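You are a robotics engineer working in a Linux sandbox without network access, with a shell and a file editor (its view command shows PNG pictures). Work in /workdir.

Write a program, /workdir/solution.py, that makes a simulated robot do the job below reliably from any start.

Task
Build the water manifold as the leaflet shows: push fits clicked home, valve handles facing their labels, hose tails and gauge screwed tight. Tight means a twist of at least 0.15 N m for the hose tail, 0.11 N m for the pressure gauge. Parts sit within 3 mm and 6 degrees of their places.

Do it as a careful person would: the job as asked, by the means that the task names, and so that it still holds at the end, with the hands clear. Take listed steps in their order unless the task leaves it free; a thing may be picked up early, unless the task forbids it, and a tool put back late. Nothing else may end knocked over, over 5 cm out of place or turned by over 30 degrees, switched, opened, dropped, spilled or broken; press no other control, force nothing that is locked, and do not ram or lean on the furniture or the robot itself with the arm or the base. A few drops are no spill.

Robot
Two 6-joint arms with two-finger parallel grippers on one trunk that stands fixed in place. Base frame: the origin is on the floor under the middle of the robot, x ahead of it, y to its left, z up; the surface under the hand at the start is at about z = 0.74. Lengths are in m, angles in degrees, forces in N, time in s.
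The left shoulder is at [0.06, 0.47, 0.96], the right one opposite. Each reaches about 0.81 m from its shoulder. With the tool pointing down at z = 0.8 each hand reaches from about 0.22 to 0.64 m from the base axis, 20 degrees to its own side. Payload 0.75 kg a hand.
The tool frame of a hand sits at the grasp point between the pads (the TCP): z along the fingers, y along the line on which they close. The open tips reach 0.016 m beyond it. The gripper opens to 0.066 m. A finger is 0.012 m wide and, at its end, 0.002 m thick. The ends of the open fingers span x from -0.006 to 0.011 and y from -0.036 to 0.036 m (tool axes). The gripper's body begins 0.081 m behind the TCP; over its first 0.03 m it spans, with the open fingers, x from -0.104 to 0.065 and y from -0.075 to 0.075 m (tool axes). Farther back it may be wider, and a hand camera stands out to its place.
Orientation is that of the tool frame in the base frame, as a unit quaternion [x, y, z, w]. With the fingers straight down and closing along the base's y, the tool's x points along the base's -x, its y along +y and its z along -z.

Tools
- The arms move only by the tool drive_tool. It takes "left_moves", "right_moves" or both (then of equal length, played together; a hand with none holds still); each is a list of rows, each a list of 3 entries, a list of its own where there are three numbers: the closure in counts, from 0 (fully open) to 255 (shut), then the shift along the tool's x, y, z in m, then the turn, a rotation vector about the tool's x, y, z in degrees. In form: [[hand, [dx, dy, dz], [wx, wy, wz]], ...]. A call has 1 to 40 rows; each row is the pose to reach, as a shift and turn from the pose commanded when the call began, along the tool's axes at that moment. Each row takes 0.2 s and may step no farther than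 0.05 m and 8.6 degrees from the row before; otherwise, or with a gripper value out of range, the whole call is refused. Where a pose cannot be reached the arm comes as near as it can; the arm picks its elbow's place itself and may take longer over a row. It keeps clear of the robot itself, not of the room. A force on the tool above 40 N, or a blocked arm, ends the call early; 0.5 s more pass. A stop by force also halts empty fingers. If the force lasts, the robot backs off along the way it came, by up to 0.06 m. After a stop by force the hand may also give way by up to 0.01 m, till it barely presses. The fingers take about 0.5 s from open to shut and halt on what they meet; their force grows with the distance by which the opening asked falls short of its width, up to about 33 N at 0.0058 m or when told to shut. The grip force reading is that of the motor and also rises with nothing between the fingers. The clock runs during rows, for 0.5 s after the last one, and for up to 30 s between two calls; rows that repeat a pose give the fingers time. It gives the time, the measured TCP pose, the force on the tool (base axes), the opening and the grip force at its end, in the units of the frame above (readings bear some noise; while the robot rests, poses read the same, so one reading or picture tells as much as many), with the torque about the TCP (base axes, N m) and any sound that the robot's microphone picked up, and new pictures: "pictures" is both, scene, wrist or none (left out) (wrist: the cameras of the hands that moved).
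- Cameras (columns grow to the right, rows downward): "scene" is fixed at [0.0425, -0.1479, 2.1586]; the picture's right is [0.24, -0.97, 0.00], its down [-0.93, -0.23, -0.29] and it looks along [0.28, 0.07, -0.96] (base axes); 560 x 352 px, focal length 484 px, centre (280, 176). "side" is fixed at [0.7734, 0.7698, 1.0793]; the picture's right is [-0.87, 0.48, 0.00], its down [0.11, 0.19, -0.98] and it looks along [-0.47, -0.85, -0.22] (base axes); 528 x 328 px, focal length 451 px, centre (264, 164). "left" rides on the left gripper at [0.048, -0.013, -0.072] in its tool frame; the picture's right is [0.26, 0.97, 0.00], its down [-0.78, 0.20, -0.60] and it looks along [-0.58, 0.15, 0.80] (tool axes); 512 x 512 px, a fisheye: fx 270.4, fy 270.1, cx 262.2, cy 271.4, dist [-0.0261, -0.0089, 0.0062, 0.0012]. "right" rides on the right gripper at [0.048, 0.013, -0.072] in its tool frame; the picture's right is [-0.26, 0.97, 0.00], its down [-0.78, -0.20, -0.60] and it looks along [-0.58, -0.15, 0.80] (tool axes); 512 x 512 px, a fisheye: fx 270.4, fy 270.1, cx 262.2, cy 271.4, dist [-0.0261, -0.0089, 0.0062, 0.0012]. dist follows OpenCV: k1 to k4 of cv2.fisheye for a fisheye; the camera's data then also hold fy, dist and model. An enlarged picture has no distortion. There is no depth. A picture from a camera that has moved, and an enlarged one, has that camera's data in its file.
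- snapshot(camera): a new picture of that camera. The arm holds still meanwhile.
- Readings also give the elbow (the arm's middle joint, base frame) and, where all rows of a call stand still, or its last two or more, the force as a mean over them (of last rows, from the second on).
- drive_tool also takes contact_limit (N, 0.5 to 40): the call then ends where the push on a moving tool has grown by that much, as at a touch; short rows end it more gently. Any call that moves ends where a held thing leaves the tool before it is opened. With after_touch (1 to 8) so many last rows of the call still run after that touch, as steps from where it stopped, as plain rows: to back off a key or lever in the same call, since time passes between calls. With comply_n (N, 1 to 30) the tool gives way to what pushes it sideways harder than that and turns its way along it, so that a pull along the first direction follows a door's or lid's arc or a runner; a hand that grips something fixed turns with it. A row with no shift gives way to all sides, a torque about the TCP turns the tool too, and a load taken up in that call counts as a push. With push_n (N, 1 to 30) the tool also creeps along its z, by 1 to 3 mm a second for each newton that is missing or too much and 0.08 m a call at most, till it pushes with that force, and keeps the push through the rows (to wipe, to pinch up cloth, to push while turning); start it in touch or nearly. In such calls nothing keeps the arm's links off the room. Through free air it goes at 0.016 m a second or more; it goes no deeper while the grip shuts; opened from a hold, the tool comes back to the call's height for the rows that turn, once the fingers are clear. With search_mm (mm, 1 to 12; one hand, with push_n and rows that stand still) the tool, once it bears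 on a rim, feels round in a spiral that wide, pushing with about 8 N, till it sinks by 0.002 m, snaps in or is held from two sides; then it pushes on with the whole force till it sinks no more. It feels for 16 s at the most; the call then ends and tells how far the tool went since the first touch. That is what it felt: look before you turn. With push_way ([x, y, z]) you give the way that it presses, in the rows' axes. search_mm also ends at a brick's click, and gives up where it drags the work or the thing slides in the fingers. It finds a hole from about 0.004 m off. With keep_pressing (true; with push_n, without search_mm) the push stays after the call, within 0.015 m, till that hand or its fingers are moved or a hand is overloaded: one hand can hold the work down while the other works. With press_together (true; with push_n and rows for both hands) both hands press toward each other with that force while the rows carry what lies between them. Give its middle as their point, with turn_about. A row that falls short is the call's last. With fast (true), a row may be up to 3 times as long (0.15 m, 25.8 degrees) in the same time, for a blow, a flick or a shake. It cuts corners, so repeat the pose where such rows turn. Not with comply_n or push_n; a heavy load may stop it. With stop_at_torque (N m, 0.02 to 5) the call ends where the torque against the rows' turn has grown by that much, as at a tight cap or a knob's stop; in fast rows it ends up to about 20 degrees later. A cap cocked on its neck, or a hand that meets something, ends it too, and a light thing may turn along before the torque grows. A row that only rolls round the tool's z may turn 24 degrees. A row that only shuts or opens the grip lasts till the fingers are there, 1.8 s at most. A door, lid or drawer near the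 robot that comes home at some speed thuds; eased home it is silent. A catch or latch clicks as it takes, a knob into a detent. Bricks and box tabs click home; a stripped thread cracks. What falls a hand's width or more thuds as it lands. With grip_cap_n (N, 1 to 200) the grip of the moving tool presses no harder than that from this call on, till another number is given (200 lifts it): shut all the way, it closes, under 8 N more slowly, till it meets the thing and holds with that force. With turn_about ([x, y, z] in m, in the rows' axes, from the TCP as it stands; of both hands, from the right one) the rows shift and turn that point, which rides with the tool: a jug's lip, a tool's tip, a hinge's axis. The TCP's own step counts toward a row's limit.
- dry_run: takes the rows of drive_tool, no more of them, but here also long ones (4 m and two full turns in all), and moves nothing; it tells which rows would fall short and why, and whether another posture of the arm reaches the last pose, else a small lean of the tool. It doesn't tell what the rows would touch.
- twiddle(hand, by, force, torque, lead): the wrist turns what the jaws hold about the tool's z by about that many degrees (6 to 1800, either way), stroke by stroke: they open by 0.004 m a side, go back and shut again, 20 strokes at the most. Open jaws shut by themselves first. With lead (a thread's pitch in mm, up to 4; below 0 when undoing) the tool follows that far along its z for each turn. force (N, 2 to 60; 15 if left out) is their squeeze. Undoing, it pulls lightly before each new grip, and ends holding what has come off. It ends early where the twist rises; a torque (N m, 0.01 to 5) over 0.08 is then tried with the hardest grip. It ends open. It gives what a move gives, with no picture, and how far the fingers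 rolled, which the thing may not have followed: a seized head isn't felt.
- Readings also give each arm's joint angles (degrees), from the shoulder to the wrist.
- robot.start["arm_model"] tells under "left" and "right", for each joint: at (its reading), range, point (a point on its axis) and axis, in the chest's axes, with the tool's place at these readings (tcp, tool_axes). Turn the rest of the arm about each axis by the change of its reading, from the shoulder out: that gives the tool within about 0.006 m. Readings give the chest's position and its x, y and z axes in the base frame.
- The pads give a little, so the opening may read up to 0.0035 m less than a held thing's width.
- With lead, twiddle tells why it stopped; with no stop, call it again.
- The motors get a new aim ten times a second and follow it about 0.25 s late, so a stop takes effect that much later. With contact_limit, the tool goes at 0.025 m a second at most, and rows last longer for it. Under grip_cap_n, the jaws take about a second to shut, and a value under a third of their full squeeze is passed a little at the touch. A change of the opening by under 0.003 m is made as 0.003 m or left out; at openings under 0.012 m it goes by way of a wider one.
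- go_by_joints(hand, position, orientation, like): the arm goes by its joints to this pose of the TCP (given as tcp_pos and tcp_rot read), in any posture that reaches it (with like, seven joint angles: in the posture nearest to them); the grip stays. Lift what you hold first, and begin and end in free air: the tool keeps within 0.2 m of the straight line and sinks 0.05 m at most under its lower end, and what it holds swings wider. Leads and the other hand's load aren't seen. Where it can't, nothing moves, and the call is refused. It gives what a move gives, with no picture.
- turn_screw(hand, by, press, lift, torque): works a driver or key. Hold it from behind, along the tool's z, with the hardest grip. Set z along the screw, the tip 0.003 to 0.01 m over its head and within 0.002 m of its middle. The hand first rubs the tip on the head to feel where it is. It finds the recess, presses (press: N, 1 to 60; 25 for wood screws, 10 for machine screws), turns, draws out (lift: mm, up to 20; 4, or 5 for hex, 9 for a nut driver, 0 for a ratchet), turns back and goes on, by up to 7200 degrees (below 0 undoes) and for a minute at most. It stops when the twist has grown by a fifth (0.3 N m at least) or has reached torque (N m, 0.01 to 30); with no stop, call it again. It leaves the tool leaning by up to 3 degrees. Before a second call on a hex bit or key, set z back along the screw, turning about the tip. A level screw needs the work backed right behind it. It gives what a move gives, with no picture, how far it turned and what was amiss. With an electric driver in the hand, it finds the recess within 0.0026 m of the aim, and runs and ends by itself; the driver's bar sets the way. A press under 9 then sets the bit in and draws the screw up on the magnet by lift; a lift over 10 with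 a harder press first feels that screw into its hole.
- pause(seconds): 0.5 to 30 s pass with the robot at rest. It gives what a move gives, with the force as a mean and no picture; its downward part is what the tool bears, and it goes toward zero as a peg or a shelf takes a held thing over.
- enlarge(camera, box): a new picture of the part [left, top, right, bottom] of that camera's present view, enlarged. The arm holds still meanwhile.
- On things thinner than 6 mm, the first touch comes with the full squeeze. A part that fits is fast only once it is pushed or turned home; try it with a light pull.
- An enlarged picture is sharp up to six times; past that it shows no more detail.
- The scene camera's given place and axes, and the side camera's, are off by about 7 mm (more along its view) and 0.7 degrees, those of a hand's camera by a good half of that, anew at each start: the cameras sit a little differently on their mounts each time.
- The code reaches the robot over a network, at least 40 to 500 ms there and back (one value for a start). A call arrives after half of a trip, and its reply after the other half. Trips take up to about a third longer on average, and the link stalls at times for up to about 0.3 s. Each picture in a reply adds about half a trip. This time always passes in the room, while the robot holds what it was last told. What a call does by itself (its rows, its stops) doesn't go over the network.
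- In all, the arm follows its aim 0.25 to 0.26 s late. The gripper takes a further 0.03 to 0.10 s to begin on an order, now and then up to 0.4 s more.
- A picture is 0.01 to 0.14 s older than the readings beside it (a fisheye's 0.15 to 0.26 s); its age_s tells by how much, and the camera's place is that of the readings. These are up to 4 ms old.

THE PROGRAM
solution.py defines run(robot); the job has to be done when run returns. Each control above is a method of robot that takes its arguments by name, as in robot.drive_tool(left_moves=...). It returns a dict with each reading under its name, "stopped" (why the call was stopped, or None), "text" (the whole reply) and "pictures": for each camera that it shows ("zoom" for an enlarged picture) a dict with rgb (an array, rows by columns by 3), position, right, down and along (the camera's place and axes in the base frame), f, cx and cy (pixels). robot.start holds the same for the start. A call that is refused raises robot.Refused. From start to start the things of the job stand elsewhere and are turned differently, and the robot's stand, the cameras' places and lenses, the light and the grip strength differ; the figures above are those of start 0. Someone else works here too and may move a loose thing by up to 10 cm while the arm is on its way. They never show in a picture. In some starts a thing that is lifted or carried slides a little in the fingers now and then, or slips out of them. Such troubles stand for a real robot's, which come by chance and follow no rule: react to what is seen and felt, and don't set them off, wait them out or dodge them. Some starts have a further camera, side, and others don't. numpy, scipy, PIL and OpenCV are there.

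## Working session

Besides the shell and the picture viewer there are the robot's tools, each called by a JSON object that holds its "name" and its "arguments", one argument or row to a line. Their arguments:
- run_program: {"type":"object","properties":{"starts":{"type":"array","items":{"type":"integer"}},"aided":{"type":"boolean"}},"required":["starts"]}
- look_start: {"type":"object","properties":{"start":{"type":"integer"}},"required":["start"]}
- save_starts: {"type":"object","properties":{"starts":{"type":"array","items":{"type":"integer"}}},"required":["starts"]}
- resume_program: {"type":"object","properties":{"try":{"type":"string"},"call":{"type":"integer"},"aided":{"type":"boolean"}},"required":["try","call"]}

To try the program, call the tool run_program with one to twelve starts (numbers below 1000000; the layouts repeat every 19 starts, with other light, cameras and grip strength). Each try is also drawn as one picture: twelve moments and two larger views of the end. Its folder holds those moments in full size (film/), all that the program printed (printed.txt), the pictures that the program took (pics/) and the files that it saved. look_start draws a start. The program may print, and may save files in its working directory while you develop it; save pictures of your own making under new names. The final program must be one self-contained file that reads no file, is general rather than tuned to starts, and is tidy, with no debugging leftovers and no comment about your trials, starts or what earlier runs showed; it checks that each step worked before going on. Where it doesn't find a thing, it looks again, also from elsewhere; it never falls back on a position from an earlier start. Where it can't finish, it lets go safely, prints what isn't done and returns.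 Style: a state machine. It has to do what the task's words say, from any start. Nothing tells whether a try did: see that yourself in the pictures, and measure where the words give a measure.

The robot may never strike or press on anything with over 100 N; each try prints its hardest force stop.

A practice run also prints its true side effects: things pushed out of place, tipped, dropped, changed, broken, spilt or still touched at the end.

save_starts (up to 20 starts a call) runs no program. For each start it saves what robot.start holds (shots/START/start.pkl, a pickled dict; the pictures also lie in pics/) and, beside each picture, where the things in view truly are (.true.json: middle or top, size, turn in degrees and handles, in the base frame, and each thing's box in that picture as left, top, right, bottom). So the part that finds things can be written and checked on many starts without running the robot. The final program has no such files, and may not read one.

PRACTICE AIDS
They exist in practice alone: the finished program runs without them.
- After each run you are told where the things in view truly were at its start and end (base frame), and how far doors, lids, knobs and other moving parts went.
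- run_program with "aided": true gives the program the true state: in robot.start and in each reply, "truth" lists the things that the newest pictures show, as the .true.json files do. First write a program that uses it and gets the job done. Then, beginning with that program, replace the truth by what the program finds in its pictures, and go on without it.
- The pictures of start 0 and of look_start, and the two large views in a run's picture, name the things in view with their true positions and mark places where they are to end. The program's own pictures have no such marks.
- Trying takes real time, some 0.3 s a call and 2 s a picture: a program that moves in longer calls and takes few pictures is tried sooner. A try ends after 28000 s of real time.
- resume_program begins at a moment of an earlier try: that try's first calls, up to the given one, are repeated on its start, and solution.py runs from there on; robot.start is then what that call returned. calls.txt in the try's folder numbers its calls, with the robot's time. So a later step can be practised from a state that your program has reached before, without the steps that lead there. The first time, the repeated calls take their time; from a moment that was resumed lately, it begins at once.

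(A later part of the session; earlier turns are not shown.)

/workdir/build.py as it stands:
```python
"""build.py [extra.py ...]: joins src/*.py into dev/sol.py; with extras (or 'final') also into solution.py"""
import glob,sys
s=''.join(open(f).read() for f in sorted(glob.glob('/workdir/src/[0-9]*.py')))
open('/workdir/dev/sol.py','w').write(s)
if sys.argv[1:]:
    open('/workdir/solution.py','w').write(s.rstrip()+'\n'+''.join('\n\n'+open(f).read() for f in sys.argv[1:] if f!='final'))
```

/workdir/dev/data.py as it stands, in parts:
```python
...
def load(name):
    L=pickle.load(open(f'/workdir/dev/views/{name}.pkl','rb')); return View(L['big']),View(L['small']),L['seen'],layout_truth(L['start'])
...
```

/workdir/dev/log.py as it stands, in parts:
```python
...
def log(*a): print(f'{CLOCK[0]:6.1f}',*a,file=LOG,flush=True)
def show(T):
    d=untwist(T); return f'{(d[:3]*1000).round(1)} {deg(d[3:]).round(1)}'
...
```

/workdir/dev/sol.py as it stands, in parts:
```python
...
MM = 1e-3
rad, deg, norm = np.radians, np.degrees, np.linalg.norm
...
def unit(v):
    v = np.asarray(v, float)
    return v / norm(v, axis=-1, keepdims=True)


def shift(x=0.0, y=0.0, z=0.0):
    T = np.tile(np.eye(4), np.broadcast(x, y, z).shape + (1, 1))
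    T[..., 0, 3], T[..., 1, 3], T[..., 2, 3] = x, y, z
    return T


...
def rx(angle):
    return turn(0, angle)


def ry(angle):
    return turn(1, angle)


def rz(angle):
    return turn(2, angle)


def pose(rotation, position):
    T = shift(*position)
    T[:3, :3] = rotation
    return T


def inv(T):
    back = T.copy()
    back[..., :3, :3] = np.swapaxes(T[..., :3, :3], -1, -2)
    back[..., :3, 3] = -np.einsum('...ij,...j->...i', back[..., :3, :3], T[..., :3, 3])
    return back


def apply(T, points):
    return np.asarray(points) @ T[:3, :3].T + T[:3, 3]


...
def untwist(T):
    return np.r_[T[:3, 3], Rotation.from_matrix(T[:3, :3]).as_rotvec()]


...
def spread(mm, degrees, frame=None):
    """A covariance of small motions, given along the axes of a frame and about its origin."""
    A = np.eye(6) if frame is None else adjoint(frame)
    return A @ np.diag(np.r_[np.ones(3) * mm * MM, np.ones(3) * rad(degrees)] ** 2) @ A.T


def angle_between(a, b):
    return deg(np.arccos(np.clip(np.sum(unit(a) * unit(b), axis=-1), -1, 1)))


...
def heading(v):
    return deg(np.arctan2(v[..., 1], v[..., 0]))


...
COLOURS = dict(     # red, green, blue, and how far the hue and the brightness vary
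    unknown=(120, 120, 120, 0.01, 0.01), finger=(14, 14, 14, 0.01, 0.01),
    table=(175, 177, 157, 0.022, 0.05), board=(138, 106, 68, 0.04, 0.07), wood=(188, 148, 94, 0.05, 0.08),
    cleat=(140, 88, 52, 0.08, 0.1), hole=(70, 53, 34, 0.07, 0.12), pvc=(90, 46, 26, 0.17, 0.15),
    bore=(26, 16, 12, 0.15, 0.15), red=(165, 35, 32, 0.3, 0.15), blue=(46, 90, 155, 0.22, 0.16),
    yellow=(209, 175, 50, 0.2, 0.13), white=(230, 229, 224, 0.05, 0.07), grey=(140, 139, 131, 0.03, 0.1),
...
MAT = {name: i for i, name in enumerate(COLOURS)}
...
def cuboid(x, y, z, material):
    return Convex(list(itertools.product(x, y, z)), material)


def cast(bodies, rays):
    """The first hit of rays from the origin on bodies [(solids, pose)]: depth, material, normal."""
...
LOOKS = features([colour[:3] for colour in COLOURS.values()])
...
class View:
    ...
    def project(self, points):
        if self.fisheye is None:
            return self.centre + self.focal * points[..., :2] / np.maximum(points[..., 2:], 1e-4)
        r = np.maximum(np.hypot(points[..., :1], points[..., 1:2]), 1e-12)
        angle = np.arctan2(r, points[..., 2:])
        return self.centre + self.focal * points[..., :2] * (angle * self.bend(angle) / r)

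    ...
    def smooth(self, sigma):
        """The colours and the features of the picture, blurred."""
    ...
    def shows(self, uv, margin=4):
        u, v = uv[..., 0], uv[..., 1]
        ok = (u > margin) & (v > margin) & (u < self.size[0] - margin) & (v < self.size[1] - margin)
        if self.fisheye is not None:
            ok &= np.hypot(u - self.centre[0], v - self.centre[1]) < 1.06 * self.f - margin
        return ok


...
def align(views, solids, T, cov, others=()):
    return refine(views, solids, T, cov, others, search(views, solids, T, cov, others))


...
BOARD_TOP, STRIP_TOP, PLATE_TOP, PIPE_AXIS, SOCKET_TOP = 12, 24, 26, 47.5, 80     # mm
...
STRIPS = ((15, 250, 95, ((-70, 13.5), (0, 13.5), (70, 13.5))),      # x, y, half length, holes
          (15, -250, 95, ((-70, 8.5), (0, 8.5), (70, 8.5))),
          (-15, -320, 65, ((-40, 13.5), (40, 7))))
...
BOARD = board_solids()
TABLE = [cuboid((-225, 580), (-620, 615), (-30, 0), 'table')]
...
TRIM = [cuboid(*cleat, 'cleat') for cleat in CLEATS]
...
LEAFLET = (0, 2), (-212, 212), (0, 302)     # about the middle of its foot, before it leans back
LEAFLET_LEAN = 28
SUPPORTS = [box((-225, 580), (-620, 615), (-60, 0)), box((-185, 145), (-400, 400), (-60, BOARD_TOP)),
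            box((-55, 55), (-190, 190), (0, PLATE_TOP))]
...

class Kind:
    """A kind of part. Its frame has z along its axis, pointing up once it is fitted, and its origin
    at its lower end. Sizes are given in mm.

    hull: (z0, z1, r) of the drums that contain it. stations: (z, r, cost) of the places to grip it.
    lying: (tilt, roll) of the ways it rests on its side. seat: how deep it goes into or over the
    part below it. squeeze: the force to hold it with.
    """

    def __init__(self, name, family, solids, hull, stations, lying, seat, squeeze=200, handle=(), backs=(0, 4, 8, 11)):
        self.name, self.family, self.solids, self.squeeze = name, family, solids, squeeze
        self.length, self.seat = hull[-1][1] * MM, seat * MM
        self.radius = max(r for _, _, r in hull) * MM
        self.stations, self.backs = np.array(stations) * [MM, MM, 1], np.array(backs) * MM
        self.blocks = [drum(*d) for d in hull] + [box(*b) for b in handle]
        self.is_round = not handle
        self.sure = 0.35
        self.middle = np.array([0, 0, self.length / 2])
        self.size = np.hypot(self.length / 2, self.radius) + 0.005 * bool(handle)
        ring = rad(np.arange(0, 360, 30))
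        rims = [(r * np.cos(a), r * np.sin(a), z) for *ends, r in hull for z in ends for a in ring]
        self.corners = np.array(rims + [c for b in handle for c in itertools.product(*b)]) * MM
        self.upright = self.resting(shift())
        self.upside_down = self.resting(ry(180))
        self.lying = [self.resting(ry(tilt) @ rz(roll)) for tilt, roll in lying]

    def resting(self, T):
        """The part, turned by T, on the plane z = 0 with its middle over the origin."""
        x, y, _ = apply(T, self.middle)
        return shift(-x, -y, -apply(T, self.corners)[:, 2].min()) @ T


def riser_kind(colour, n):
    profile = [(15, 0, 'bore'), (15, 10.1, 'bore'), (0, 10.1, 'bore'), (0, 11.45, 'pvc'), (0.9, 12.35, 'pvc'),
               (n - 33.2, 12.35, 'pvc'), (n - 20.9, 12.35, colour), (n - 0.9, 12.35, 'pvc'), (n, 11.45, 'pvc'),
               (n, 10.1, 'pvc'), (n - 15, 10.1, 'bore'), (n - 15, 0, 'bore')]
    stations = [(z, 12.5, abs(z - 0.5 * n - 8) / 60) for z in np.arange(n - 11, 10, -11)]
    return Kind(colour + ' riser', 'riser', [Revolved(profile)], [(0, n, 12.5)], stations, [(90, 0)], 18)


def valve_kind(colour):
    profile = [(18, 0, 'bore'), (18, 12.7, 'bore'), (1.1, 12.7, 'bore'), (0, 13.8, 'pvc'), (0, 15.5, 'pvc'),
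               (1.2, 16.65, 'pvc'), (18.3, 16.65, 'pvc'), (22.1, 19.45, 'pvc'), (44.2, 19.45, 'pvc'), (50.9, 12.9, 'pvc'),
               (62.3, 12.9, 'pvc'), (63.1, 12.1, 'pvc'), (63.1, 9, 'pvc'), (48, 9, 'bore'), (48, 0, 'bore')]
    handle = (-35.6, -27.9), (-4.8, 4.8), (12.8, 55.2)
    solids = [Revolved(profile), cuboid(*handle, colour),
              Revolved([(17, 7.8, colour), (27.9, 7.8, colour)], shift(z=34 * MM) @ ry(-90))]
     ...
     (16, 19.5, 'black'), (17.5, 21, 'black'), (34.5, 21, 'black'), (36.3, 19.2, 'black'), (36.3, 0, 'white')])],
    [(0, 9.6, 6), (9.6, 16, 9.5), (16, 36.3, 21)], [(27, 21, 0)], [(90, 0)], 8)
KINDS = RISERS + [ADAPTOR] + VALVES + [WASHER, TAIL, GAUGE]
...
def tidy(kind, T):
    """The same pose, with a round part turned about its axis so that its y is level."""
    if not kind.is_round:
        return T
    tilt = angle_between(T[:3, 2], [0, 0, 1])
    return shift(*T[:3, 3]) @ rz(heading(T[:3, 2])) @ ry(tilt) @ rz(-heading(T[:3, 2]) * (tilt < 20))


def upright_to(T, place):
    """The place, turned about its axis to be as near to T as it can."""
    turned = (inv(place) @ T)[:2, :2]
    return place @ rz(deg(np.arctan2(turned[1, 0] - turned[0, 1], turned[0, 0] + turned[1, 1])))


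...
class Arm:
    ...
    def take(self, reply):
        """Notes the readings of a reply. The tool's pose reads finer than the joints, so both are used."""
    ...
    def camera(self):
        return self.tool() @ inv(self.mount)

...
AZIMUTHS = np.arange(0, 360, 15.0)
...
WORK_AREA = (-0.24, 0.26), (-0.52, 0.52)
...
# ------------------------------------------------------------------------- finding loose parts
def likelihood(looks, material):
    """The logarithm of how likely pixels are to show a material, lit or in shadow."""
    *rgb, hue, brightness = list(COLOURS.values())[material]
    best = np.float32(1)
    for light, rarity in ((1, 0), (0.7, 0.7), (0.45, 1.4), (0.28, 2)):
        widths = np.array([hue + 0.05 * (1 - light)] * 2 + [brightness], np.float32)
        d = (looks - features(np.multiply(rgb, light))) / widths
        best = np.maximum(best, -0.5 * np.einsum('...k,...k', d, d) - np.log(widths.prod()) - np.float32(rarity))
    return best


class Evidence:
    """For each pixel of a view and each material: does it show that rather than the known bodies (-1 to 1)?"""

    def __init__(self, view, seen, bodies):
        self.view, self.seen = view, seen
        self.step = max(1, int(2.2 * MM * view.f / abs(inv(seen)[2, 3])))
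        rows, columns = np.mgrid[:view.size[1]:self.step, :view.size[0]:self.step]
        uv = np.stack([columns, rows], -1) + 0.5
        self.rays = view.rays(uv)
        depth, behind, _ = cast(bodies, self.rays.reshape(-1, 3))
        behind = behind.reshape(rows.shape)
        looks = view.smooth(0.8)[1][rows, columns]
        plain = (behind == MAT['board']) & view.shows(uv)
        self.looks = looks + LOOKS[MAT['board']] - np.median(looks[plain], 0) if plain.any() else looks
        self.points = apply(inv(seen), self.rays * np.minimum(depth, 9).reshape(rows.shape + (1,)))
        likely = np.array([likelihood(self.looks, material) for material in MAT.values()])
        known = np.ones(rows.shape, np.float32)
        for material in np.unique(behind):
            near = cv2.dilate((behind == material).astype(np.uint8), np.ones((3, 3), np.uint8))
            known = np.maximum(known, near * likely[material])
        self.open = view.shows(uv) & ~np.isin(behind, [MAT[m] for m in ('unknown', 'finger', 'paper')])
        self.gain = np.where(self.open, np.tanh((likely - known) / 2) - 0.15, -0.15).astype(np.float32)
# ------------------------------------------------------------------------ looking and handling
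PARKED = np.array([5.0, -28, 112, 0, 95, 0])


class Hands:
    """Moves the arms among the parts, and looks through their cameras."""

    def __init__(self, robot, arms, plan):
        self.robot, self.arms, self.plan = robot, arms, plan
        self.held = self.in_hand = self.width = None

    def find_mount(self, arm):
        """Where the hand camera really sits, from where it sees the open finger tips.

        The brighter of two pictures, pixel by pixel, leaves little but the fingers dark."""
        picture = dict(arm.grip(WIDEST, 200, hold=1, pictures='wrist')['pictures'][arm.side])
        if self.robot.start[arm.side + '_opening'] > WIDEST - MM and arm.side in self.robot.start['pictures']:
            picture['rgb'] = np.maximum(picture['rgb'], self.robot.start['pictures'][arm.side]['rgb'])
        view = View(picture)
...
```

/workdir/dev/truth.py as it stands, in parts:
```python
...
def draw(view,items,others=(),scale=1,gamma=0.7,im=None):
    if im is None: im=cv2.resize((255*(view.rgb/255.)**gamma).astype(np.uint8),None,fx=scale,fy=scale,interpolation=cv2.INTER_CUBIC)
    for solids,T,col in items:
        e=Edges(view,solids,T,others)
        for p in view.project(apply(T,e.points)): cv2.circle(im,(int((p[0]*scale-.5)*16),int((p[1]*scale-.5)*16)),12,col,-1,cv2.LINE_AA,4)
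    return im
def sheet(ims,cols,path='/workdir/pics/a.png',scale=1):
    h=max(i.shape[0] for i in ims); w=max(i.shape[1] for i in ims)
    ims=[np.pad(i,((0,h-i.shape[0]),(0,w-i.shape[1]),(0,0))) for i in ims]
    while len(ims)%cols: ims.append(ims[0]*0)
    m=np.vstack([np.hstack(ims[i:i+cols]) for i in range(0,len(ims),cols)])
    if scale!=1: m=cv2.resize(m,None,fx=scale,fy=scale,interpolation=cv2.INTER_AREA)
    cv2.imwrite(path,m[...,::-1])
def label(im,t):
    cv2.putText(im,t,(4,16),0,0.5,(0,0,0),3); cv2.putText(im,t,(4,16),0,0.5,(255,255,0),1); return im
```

```bash
cd /workdir && python - <<'E'
import re
p='src/30_models.py'; s=open(p).read()
s=s.replace("""        rims = [(r * np.cos(a), r * np.sin(a), z) for *ends, r in hull for z in ends for a in ring]
        self.corners = np.array(rims + [c for b in handle for c in itertools.product(*b)]) * MM
        self.upright = self.resting(shift())
        self.upside_down = self.resting(ry(180))
        self.lying = [self.resting(ry(tilt) @ rz(roll)) for tilt, roll in lying]
""","""        rims = [(r * np.cos(a), r * np.sin(a), z) for z0, z1, r in hull
                for z in np.linspace(z0, z1, 2 + int((z1 - z0) / 8)) for a in ring]
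        self.corners = np.array(rims + [c for b in handle for c in itertools.product(*b)]) * MM
        self.upright = self.resting(shift())
        self.lying = [self.resting(ry(tilt) @ rz(roll)) for tilt, roll in lying]
        self.count = 3 if family in ('washer', 'tail') else 1
        self.templates = {}
""")
s=s.replace("""        return shift(-x, -y, -apply(T, self.corners)[:, 2].min()) @ T
""","""        return shift(-x, -y, -apply(T, self.corners)[:, 2].min()) @ T

    def template(self, T):
        \"\"\"The points of the surface that show in a camera that sees the part at T: places, materials, weights.\"\"\"
        k = (DIRECTIONS @ (inv(T)[:3, 3] - self.middle)).argmax()
        if k not in self.templates:
            far, step = 1.0, self.size / 13
            u, v = np.mgrid[-13:14, -13:14].reshape(2, -1) * step
            way = DIRECTIONS[k]
            eye = shift(*self.middle) @ rz(heading(way)) @ ry(180 + deg(np.arccos(way[2]))) @ shift(z=-far)
            rays = unit(np.c_[u, v, 0 * u + far])
            depth, mat, _ = cast([(self.solids, inv(eye))], rays)
            i = np.flatnonzero(mat)
            telling = np.isin(mat[i], [MAT[m] for m in ('red', 'blue', 'yellow')]) & (self.family != 'adaptor')
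            self.templates[k] = apply(eye, rays[i] * depth[i, None]), mat[i], (1 + telling) * (step / MM) ** 2
        return self.templates[k]
""")
s=s.replace("""class Kind:""","""DIRECTIONS = np.array([rz(137.5 * k)[:3, :3] @ (np.sqrt(1 - z * z), 0, z)
                       for k, z in enumerate(np.linspace(-1, 1, 150))])      # spread evenly over a sphere


def ground(xy, margin):
    \"\"\"The height of what parts may rest on, with its raised areas grown by the margin.\"\"\"
    height = np.max([(np.abs(xy - b.frame[:2, 3]) < b.half[:2] + margin).all(-1) * (b.frame[2, 3] + b.half[2])
                     for b in SUPPORTS], 0)
    for x, y, _, holes in STRIPS:
        for along, r in holes:
            height[norm(xy - np.array([x + along, y]) * MM, axis=-1) < r * MM - margin] = BOARD_TOP * MM
    return height


class Kind:""")
s=s.replace("[(0, 9.6, 6), (9.6, 16, 9.5), (16, 36.3, 21)], [(27, 21, 0)], [(90, 0)], 8)","[(0, 9.6, 6), (9.6, 16, 9.5), (16, 36.3, 21)], [(27, 21, 0)], [(90, 0), (47, 0)], 8)")
s=s.replace("""def upright_to(T, place):""","""def at_rest(kind, T, margin):
    \"\"\"The pose in which a part that is let down as at T comes to rest, with its middle over the same point.\"\"\"
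    x, y, _ = apply(T, kind.middle)
    turned = pose(T[:3, :3], (0, 0, 0))
    tilts = np.array([rx(a) @ ry(b) for a in (0, -2, 2) for b in (0, -2, 2)])
    for _ in range(14):
        points = np.einsum('nij,kj->nki', (tilts @ turned)[:, :3, :3], kind.corners - kind.middle)
        heights = (ground(points[..., :2] + [x, y], margin) - points[..., 2]).max(1)
        k = (heights + 0.2 * MM * (np.arange(9) > 0)).argmin()
        turned = tilts[k] @ turned
        if k == 0:
            break
    return shift(x, y, heights[k]) @ turned @ shift(*-kind.middle)


def upright_to(T, place):""")
open(p,'w').write(s)

p='src/60_survey.py'; s=open(p).read()
i=s.index('class Evidence:')
s=s[:i]+'''class Evidence:
    """For each cell of a view and each material: does it show that rather than the known bodies (-1 to 1)?"""

    def __init__(self, view, seen, bodies):
        self.view, self.seen, self.bodies = view, seen, bodies
        self.step = max(1, int(2.2 * MM * view.f / abs(inv(seen)[2, 3])))
        rows, columns = np.mgrid[:view.size[1]:self.step, :view.size[0]:self.step]
        uv = np.stack([columns, rows], -1) + 0.5
        self.rays = view.rays(uv)
        depth, behind, _ = cast(bodies, self.rays.reshape(-1, 3))
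        behind = behind.reshape(rows.shape)
        looks = view.smooth(0.8)[1][rows, columns]
        plain = (behind == MAT['board']) & view.shows(uv)
        looks = looks + LOOKS[MAT['board']] - np.median(looks[plain], 0) if plain.any() else looks
        self.points = apply(inv(seen), self.rays * np.minimum(depth, 9).reshape(rows.shape + (1,)))
        likely = np.array([likelihood(looks, material) for material in MAT.values()])
        known = np.ones(rows.shape, np.float32)
        for material in np.unique(behind):
            near = cv2.dilate((behind == material).astype(np.uint8), np.ones((3, 3), np.uint8))
            known = np.maximum(known, near * likely[material])
        self.open = view.shows(uv, 2 * self.step) & ~np.isin(behind, [MAT[m] for m in ('unknown', 'finger')])
        self.gain = np.where(self.open, np.tanh((likely - known) / 2) - 0.15, -0.15).astype(np.float32)

    def cells(self, points, materials):
        """Where the evidence for these materials at these points of the board lies in the flat table."""
        _, height, width = self.gain.shape
        column, row = np.moveaxis(self.view.project(apply(self.seen, points)) / self.step + 0.25, -1, 0).astype(int)
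        return (materials * height + row.clip(0, height - 1)) * width + column.clip(0, width - 1)

    def explain(self, solids, T):
        """Takes what a body hides out of the evidence."""
        hidden = np.isfinite(cast([(solids, self.seen @ T)], self.rays.reshape(-1, 3))[0]).reshape(self.open.shape)
        self.gain[:, hidden] = np.minimum(self.gain[:, hidden], -0.15)
        self.open = self.open & ~hidden
        self.bodies = self.bodies + [(solids, self.seen @ T)]

    def leaflet(self):
        """The leaflet's pose, from where paper gives way to table."""
        (_, side), across = np.array(LEAFLET[1]) * MM, np.linspace(-1, 1, 30)
        face = [(0, y * side, z) for y in 0.97 * across for z in (0.004, 0.01)]
        face += [(0, s * (side - d), z) for s in (-1, 1) for d in (0.005, 0.015) for z in np.linspace(0.01, 0.1, 8)]
        around = [(0, y * side, z) for y in 0.97 * across for z in (-0.006, -0.012)]
        around += [(0, s * (side + d), z) for s in (-1, 1) for d in (0.005, 0.015) for z in np.linspace(0.01, 0.1, 8)]
        signs = np.repeat([1, -1], len(face))
        best = np.array([0.2, 0, 0])
        for reach, n in (((0.08, 0.24, 18), 21), ((0.012, 0.03, 3), 9)):
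            trials = best + np.array(list(itertools.product(*(np.linspace(-r, r, n) for r in reach))))
            poses = shift(trials[:, 0], trials[:, 1]) @ rz(trials[:, 2]) @ ry(LEAFLET_LEAN)
            points = np.einsum('nij,kj->nki', poses[:, :3, :3], face + around) + poses[:, None, :3, 3]
            score = self.gain.flat[self.cells(points, MAT['paper'])] @ signs
            best, T = trials[score.argmax()], poses[score.argmax()]
        return T

    def seeds(self, kind):
        """Cells around which all the telling materials of a kind show."""
        pixels = kind.size * self.view.f / abs(inv(self.seen)[2, 3]) / self.step
        presence = 1
        for names in SIGNS[kind.family]:
            found = self.gain[[MAT[name or kind.name.split()[0]] for name in names]].max(0).clip(0)
            presence = presence * cv2.GaussianBlur(found ** 2, (0, 0), 0.4 * pixels)
        for (low, high), values in zip(WORK_AREA, np.moveaxis(self.points, -1, 0)):
            presence *= (values > low - 0.05) & (values < high + 0.05)
        seeds = []
        while len(seeds) < 4 + 3 * kind.count and presence.max() > 0:
            row, column = np.unravel_index(presence.argmax(), presence.shape)
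            seeds.append(self.points[row, column])
            cv2.circle(presence, (int(column), int(row)), int(pixels), 0, -1)
        return seeds

    def level(self, point, height):
        """The point at that height on the line of sight through a point."""
        eye = inv(self.seen)[:3, 3]
        return eye + (point - eye) * (height - eye[2]) / (point[2] - eye[2])

    def score(self, kind, T):
        points, materials, weights = kind.template(self.seen @ T)
        return self.gain.flat[self.cells(apply(T, points), materials)] @ weights

    def scan(self, kind, seed):
        """For each way to rest, the best pose of a part near a seed, by falling score."""
        grid = np.mgrid[-6:7, -6:7].reshape(2, -1).T * max(kind.size / 12, 2 * MM)
        offsets, options = np.c_[grid, 0 * grid[:, 0]], []
        for rest in [kind.upright, kind.resting(ry(180))] + kind.lying:
            middle = self.level(seed, seed[2].clip(0, PLATE_TOP * MM) + apply(rest, kind.middle)[2])
            moves = self.cells(middle + offsets, 0) - self.cells(middle, 0)
            scores = []
            for yaw in AZIMUTHS[:1 if kind.is_round and abs(rest[2, 2]) > 0.99 else None]:
                T = shift(*middle) @ rz(yaw) @ pose(rest[:3, :3], (0, 0, 0)) @ shift(*-kind.middle)
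                points, materials, weights = kind.template(self.seen @ T)
                found = self.gain.take(self.cells(apply(T, points), materials) + moves[:, None], mode='clip') @ weights
                scores.append((found.max(), shift(*offsets[found.argmax()]) @ T))
            options += sorted(scores, key=lambda option: -option[0])[:1]
        return sorted(options, key=lambda option: -option[0])

    def lay(self, kind, T, margin):
        """The pose at rest that looks like T from this camera."""
        middle = apply(T, kind.middle)
        for _ in range(3):
            rest = at_rest(kind, T, margin)
            T = shift(*self.level(middle, apply(rest, kind.middle)[2]) - apply(T, kind.middle)) @ T
        return at_rest(kind, T, margin)

    def measure(self, kind, options):
        """Fits the likely poses of a scan to the picture's edges; gives the best one's worth and pose."""
        guesses = [T for score, T in options if score > 0.7 * options[0][0]]
        guesses += [T @ shift(z=kind.length) @ ry(180) for T in guesses if kind.family == 'riser']
        fits = []
        for guess in guesses:
            for k, T in enumerate(distinct(kind, [self.lay(kind, guess, margin) for margin in MARGINS])):
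                fit = align([self.view], kind.solids, self.seen @ T, rest_doubt(kind, T, 2), self.bodies)
                T = inv(self.seen) @ fit.T
                cover = self.score(kind, T) / kind.template(fit.T)[2].sum()
                fits.append((fit.share + cover - 0.03 * k, T, fit.share, cover))
        return max(fits, key=lambda fit: fit[0])

    def parts(self, wanted):
        """Finds loose parts of the wanted kinds (one entry for each part), the most evident first."""
        wanted, found = list(wanted), []
        queue = [(np.inf, kind, seed) for kind in dict.fromkeys(wanted) for seed in self.seeds(kind)]
        while queue:
            _, kind, seed = queue.pop(0)
            options = self.scan(kind, seed) if kind in wanted else [(0, None)]
            score, T = options[0]
            if score <= 0 or score < 0.05 * kind.template(self.seen @ T)[2].sum():
                continue
            if queue and score < queue[0][0]:
                queue = sorted(queue + [(score, kind, seed)], key=lambda entry: -entry[0])
                continue
            worth, T, share, cover = self.measure(kind, options)
            log('  found', kind.name, round(score), round(share, 2), round(cover, 2), (apply(T, kind.middle) * 1000).round())
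            if worth > 0.75:
                wanted.remove(kind)
                found.append((kind, tidy(kind, T)))
                self.explain(kind.solids, T)
        return found
'''
s=s.replace('''def likelihood(looks''','''SIGNS = dict(riser=[('pvc',), (None,)], valve=[('pvc',), (None,)], adaptor=[('blue',)], tail=[('grey',)],
             washer=[('black',), ('black', 'white', 'steel')], gauge=[('black',), ('white', 'brass')])
MARGINS = (-4 * MM, 0, 3 * MM)      # a part close to a step may rest beside it or on its edge


def distinct(kind, poses):
    """Those of the poses that differ from the ones before them."""
    kept = []
    for T in poses:
        if all(norm(apply(T, kind.corners) - apply(other, kind.corners), axis=1).max() > 3 * MM for other in kept):
            kept.append(T)
    return kept


def rest_doubt(kind, T, mm):
    """How a resting part may differ from its pose: mostly by a shift and a turn on the ground."""
    doubt = spread([mm, mm, 1], [3, 3, 8], inv(T) @ shift(*apply(T, kind.middle)))
    return doubt + spread(0, [0, 0, 6 * (not kind.is_round)])


def likelihood(looks''')
open(p,'w').write(s)
E
python build.py; cd dev; cat > t27.py <<'E'
from data import *
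import sol,sys,time
Lb=pickle.load(open('labels.pkl','rb')); own={k.name:k for k in KINDS}
V='-v' in sys.argv; ns=[a for a in sys.argv[1:] if a[0]!='-'] or names()
sol.log=print if V else (lambda *a:None)
ims=[]
for n in ns:
    big=load(n)[0]; seen=Lb[n]['seen']; t=time.process_time()
    ev=Evidence(big,seen,[(BOARD+TRIM,seen),(TABLE,seen)]); L=ev.leaflet(); paper=[cuboid(*LEAFLET,'paper')]; ev.explain(paper,L)
    found=ev.parts([k for k in KINDS for _ in range(k.count)]); out=[]; left=list(found)
    for name,T,share in Lb[n]['parts']:
        k=own[name]; c=[(norm(apply(T,k.middle)-apply(F,k.middle)),i) for i,(kk,F) in enumerate(left) if kk is k]
        if not c or min(c)[0]>0.02: out.append(f'MISS {name}'); continue
        d,i=min(c); F=left.pop(i)[1]; a=angle_between(T[:3,2],F[:3,2]) if k.is_round else deg(norm(untwist(inv(T)@F)[3:]))
        if d>0.003 or a>8: out.append(f'{name} {d*1000:.1f}mm {a:.0f}deg({share:.2f})')
    out+=[f'EXTRA {k.name} {(apply(T,k.middle)*1000).round()}' for k,T in left]
    print(n,f'{time.process_time()-t:.0f}s',len(found),len(Lb[n]['parts']),(L[:2,3]*1000).round(),heading(L[:3,1]).round()-90,'; '.join(out),flush=True)
    if '-d' in sys.argv: ims.append(label(draw(big,[(k.solids,seen@T,(0,255,0)) for k,T in found]+[(paper,seen@L,(255,0,0))]),n))
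if ims: sheet(ims,2,scale=0.6 if len(ims)>1 else 1)
E
python t27.py -v -d 1 8
```

```text
  found yellow valve 1997 0.66 0.62 [-96. 362.  32.]
  found blue valve 1793 0.82 0.63 [135. 199.  31.]
  found red valve 1597 0.84 0.6 [ 50. 420.  20.]
  found blue riser 1359 0.89 0.68 [101. 339.  25.]
  found red riser 1171 0.95 0.71 [134. 397.  25.]
  found yellow riser 977 0.84 0.56 [-127.  153.   24.]
  found hose tail 936 0.92 0.8 [-150.  -22.   27.]
  found hose tail 934 0.88 0.77 [107.  92.  27.]
  found gauge adaptor 844 0.89 0.59 [ 116. -215.   29.]
  found pressure gauge 569 0.73 0.33 [  39. -375.   30.]
  found strainer washer 282 0.96 0.53 [ -82. -132.   21.]
  found strainer washer 281 0.9 0.54 [ -48. -364.   21.]
  found strainer washer 271 0.94 0.53 [-126. -166.   21.]
1 5s 13 14 [216.   0.] -6.0 MISS hose tail; yellow valve 0.3mm 18deg(0.76)
  found yellow valve 2131 0.91 0.69 [  7. 421.  19.]
  found red valve 2101 0.85 0.66 [-143.  179.   31.]
  found blue valve 2070 0.86 0.64 [-153.  312.   32.]
  found blue riser 1396 0.95 0.7 [112.  83.  25.]
  found yellow riser 1393 0.88 0.68 [168. 166.  19.]
  found red riser 1185 0.92 0.71 [140. 248.  24.]
  found hose tail 997 0.92 0.76 [-107. -299.   27.]
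  found pressure gauge 948 0.76 0.66 [ 108. -315.   30.]
  found hose tail 808 0.77 0.68 [-174.  -48.   27.]
  found hose tail 792 0.74 0.62 [-176.   49.   27.]
  found gauge adaptor 790 0.96 0.64 [-106. -203.   29.]
  found strainer washer 370 0.84 0.71 [-175. -210.   21.]
  found strainer washer 324 0.98 0.64 [ 107. -164.   21.]
  found strainer washer 261 0.96 0.6 [-194. -129.    9.]
8 5s 14 14 [202.  64.] -1.0 strainer washer 1.4mm 8deg(0.97); red riser 0.2mm 179deg(0.94); yellow valve 5.8mm 54deg(0.82)
```

View /workdir/pics/a.png

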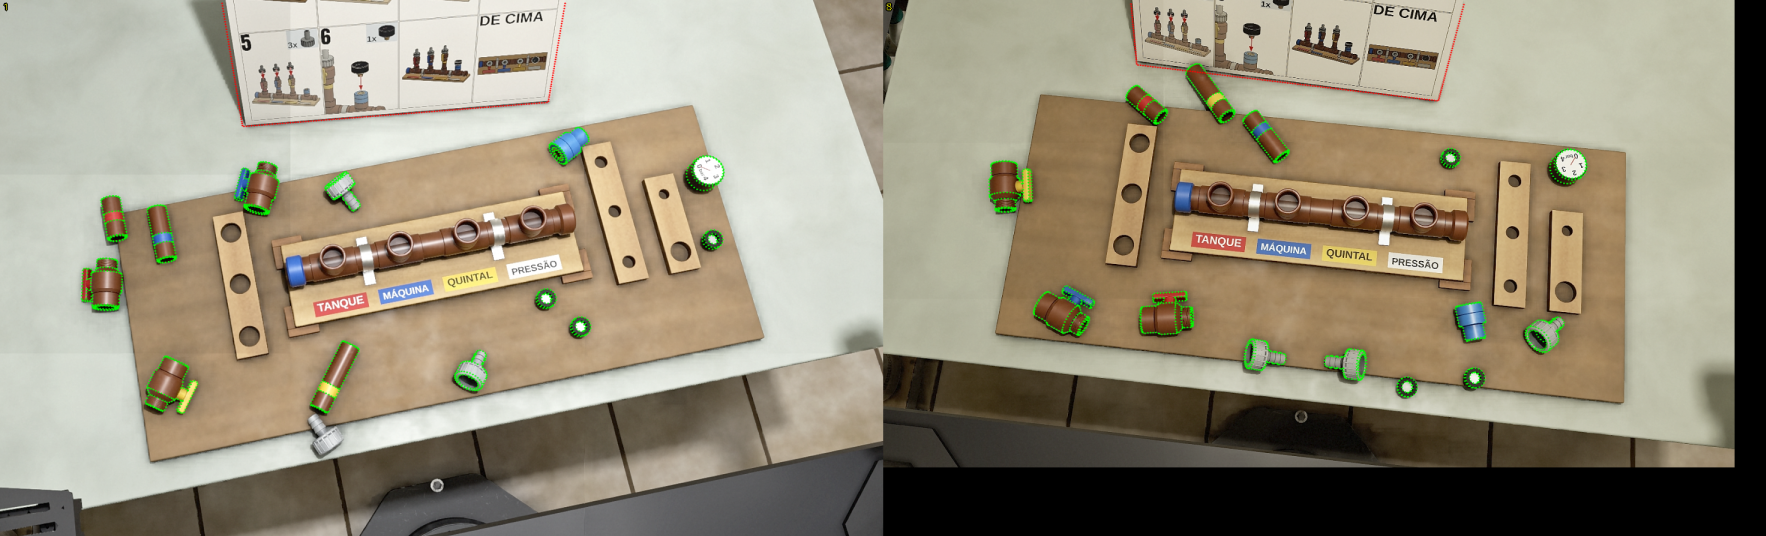

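```bash
cd /workdir/dev; python t27.py
```

```text
1 8s 13 14 [216.   0.] -6.0 MISS hose tail; yellow valve 0.3mm 18deg(0.76)
2 6s 12 14 [184.  96.] 1.0 MISS strainer washer; MISS hose tail; MISS blue riser; MISS pressure gauge; EXTRA hose tail [ 186. -270.   23.]; EXTRA strainer washer [-172.  -78.   22.]
3 7s 11 14 [197. -55.] -2.0 MISS strainer washer; MISS strainer washer; MISS strainer washer; red valve 0.2mm 20deg(0.62); MISS hose tail; MISS blue riser; MISS blue valve; MISS hose tail; MISS yellow riser; yellow valve 3.1mm 16deg(0.59); MISS pressure gauge; EXTRA pressure gauge [-157.  319.   29.]; EXTRA hose tail [ -7. 370.  35.]; EXTRA hose tail [-169.  367.   35.]; EXTRA strainer washer [-25. 391.  21.]; EXTRA strainer washer [-47. 383.  22.]; EXTRA strainer washer [-144.  484.   10.]
4 8s 14 14 [211. -24.] 4.0 red riser 0.8mm 179deg(0.95); red valve 5.3mm 2deg(0.84)
5 5s 13 14 [219. -31.] 5.0 MISS strainer washer; MISS strainer washer; MISS strainer washer; red riser 0.6mm 178deg(0.76); blue valve 0.4mm 12deg(0.81); MISS hose tail; yellow valve 0.3mm 20deg(0.78); MISS pressure gauge; EXTRA hose tail [  22. -286.   36.]; EXTRA strainer washer [-127.  546.    9.]; EXTRA strainer washer [-123. -572.   10.]; EXTRA strainer washer [-106.  544.   10.]
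6 6s 14 14 [224. -48.] 0.0 
8 8s 14 14 [202.  64.] -1.0 strainer washer 1.4mm 8deg(0.97); red riser 0.2mm 179deg(0.94); yellow valve 5.8mm 54deg(0.82)
9 7s 14 14 [208.  17.] 6.0 MISS strainer washer; MISS strainer washer; MISS strainer washer; red valve 0.6mm 24deg(0.78); MISS hose tail; EXTRA hose tail [ 52. 520.  23.]; EXTRA strainer washer [-16. 519.  10.]; EXTRA strainer washer [ 10. 517.   9.]; EXTRA strainer washer [-119.  506.   10.]
21 6s 13 14 [187.  89.] 2.0 strainer washer 6.2mm 65deg(0.90); red riser 0.5mm 179deg(0.89); MISS blue riser
40 6s 13 14 [184.  96.] 1.0 strainer washer 6.2mm 65deg(0.92); MISS blue riser; yellow valve 0.6mm 22deg(0.76)
1007 5s 14 14 [202.  81.] -3.0 MISS strainer washer; MISS strainer washer; MISS strainer washer; blue valve 0.5mm 21deg(0.89); EXTRA strainer washer [ -35. -513.   10.]; EXTRA strainer washer [-100. -443.   10.]; EXTRA strainer washer [  72. -491.   10.]
1008 7s 14 14 [216.   0.] -6.0 yellow valve 0.4mm 19deg(0.74)
1010 6s 13 14 [200. -55.] -2.0 strainer washer 1.2mm 180deg(0.85); red riser 0.7mm 179deg(0.93); MISS hose tail; yellow valve 3.6mm 18deg(0.77); MISS pressure gauge; EXTRA hose tail [   8. -373.   36.]
1011 5s 14 14 [213. -24.] 4.0 red valve 8.3mm 1deg(0.80); hose tail 2.8mm 13deg(0.61)
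1012 8s 13 14 [219. -39.] 6.0 MISS strainer washer; MISS hose tail; yellow valve 0.5mm 22deg(0.80); MISS pressure gauge; EXTRA hose tail [  21. -285.   35.]; EXTRA strainer washer [-131. -528.   10.]
1013 6s 13 14 [227. -48.] 0.0 MISS strainer washer; strainer washer 1.3mm 180deg(0.95); strainer washer 1.0mm 180deg(0.95); red valve 3.8mm 6deg(0.81); MISS hose tail; MISS pressure gauge; EXTRA hose tail [  83. -310.   36.]; EXTRA strainer washer [-107.  203.   22.]
1016 7s 13 14 [208.  17.] 6.0 MISS pressure gauge
1020 7s 12 14 [192. -55.] -4.0 MISS strainer washer; red riser 0.5mm 179deg(0.94); MISS hose tail; yellow valve 4.4mm 23deg(0.69); MISS pressure gauge; EXTRA hose tail [ -15. -410.   32.]
1023 8s 13 14 [192. -55.] 2.0 red riser 3.1mm 175deg(0.80); MISS hose tail; MISS pressure gauge; EXTRA hose tail [  10. -283.   36.]
1024 9s 13 14 [ 181. -111.] -1.0 red valve 0.6mm 19deg(0.82); MISS hose tail; yellow valve 4.9mm 16deg(0.75); MISS pressure gauge; EXTRA hose tail [  18. -380.   36.]
1026 7s 13 14 [ 152. -168.] 0.0 MISS strainer washer; MISS strainer washer; blue valve 0.3mm 20deg(0.84); hose tail 0.1mm 11deg(0.82); MISS pressure gauge; EXTRA strainer washer [ 17. 568.  10.]; EXTRA strainer washer [-138.  504.   10.]
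```

```bash
cd /workdir/dev; cat > t28.py <<'E'
from data import *
import sys
Lb=pickle.load(open('labels.pkl','rb')); own={k.name:k for k in KINDS}; ims=[]
for a in sys.argv[1:]:
    n,nm=a.split(':'); big=load(n)[0]; seen=Lb[n]['seen']; ev=Evidence(big,seen,[(BOARD+TRIM,seen),(TABLE,seen)])
    for name,T,share in Lb[n]['parts']:
        if nm in name:
            k=own[name]; u,v=big.project(apply(seen@T,k.middle)).astype(int); r=50
            crop=cv2.getRectSubPix(big.rgb,(2*r,2*r),(int(u),int(v))); row=[label(cv2.resize(crop,(160,160)),a)]
            mats=np.unique(k.template(seen@T)[1]); P,M,W=k.template(seen@T); g=ev.gain.flat[ev.cells(apply(T,P),M)]
            print(a,round(share,2),{list(MAT)[m]:(round(float(g[M==m].mean()),2),int((M==m).sum())) for m in mats},crop[r-3:r+3,r-3:r+3].mean((0,1)).round())
            best=np.array([c[:3] for c in COLOURS.values()],np.uint8)[ev.gain.argmax(0)]*(ev.gain.max(0)>0)[...,None]+np.array([0,90,0],np.uint8)*(ev.gain.max(0)<=0)[...,None]
            row.append(cv2.resize(cv2.getRectSubPix(best.astype(np.uint8),(2*r//ev.step,2*r//ev.step),(int(u)//ev.step,int(v)//ev.step)),(160,160),interpolation=cv2.INTER_NEAREST)); ims.append(np.hstack(row))
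sheet(ims,5)
E
python t28.py 2:pressure 3:pressure 5:pressure 1010:pressure 1016:pressure 1026:pressure 1:tail 3:tail "2:blue riser" "3:blue" "3:yellow" 1013:washer 21:washer
```

```text
2:pressure 0.77 {'white': (0.8, 253), 'black': (-0.52, 78)} [230. 218. 207.]
3:pressure 0.73 {'white': (0.82, 219), 'black': (-0.1, 124)} [197. 186. 179.]
5:pressure 0.66 {'white': (0.85, 253), 'black': (-0.28, 78)} [231. 232. 221.]
1010:pressure 0.77 {'white': (0.84, 247), 'black': (-0.32, 92)} [240. 228. 223.]
1016:pressure 0.94 {'black': (-0.23, 271), 'brass': (0.64, 64)} [189. 144.  60.]
1026:pressure 0.85 {'white': (0.68, 219), 'black': (0.22, 124)} [250. 250. 251.]
1:tail 0.58 {'grey': (0.02, 223), 'shade': (0.83, 5)} [159. 162. 166.]
1:tail 0.84 {'grey': (0.79, 207), 'shade': (0.71, 19)} [100. 102. 104.]
1:tail 0.93 {'grey': (0.79, 208), 'shade': (0.82, 51)} [193. 197. 198.]
3:tail 0.69 {'grey': (0.51, 201)} [174. 170. 156.]
3:tail 0.73 {'grey': (0.32, 208), 'shade': (0.84, 51)} [161. 157. 143.]
3:tail 0.91 {'grey': (0.77, 186), 'shade': (0.79, 72)} [187. 184. 171.]
2:blue riser 0.77 {'pvc': (0.5, 80), 'bore': (0.65, 38), 'blue': (-0.3, 13)} [76. 42. 27.]
3:blue 0.78 {'pvc': (0.57, 84), 'bore': (0.44, 37), 'blue': (-0.15, 16)} [82. 42. 21.]
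3:blue 0.23 {'pvc': (-0.8, 207), 'bore': (0.12, 3), 'blue': (-0.77, 63)} [85. 79. 70.]
3:yellow 0.39 {'pvc': (-0.2, 147), 'bore': (0.16, 5), 'yellow': (-0.25, 23)} [48. 43. 36.]
3:yellow 0.59 {'pvc': (0.56, 220), 'bore': (-0.13, 3), 'yellow': (0.58, 53)} [208. 180. 156.]
1013:washer 0.78 {'black': (0.67, 197), 'steel': (-0.02, 82)} [67. 64. 55.]
1013:washer 0.95 {'white': (0.85, 99), 'black': (0.29, 263)} [255. 253. 247.]
1013:washer 0.95 {'white': (0.85, 99), 'black': (0.24, 263)} [254. 252. 248.]
21:washer 0.95 {'white': (0.85, 57), 'black': (0.49, 295), 'steel': (-0.15, 1)} [130. 134. 134.]
21:washer 0.9 {'white': (0.84, 57), 'black': (0.5, 295), 'steel': (-0.15, 1)} [142. 148. 147.]
21:washer 0.92 {'white': (-0.45, 57), 'black': (0.41, 295), 'steel': (-0.14, 1)} [123. 128. 126.]
```

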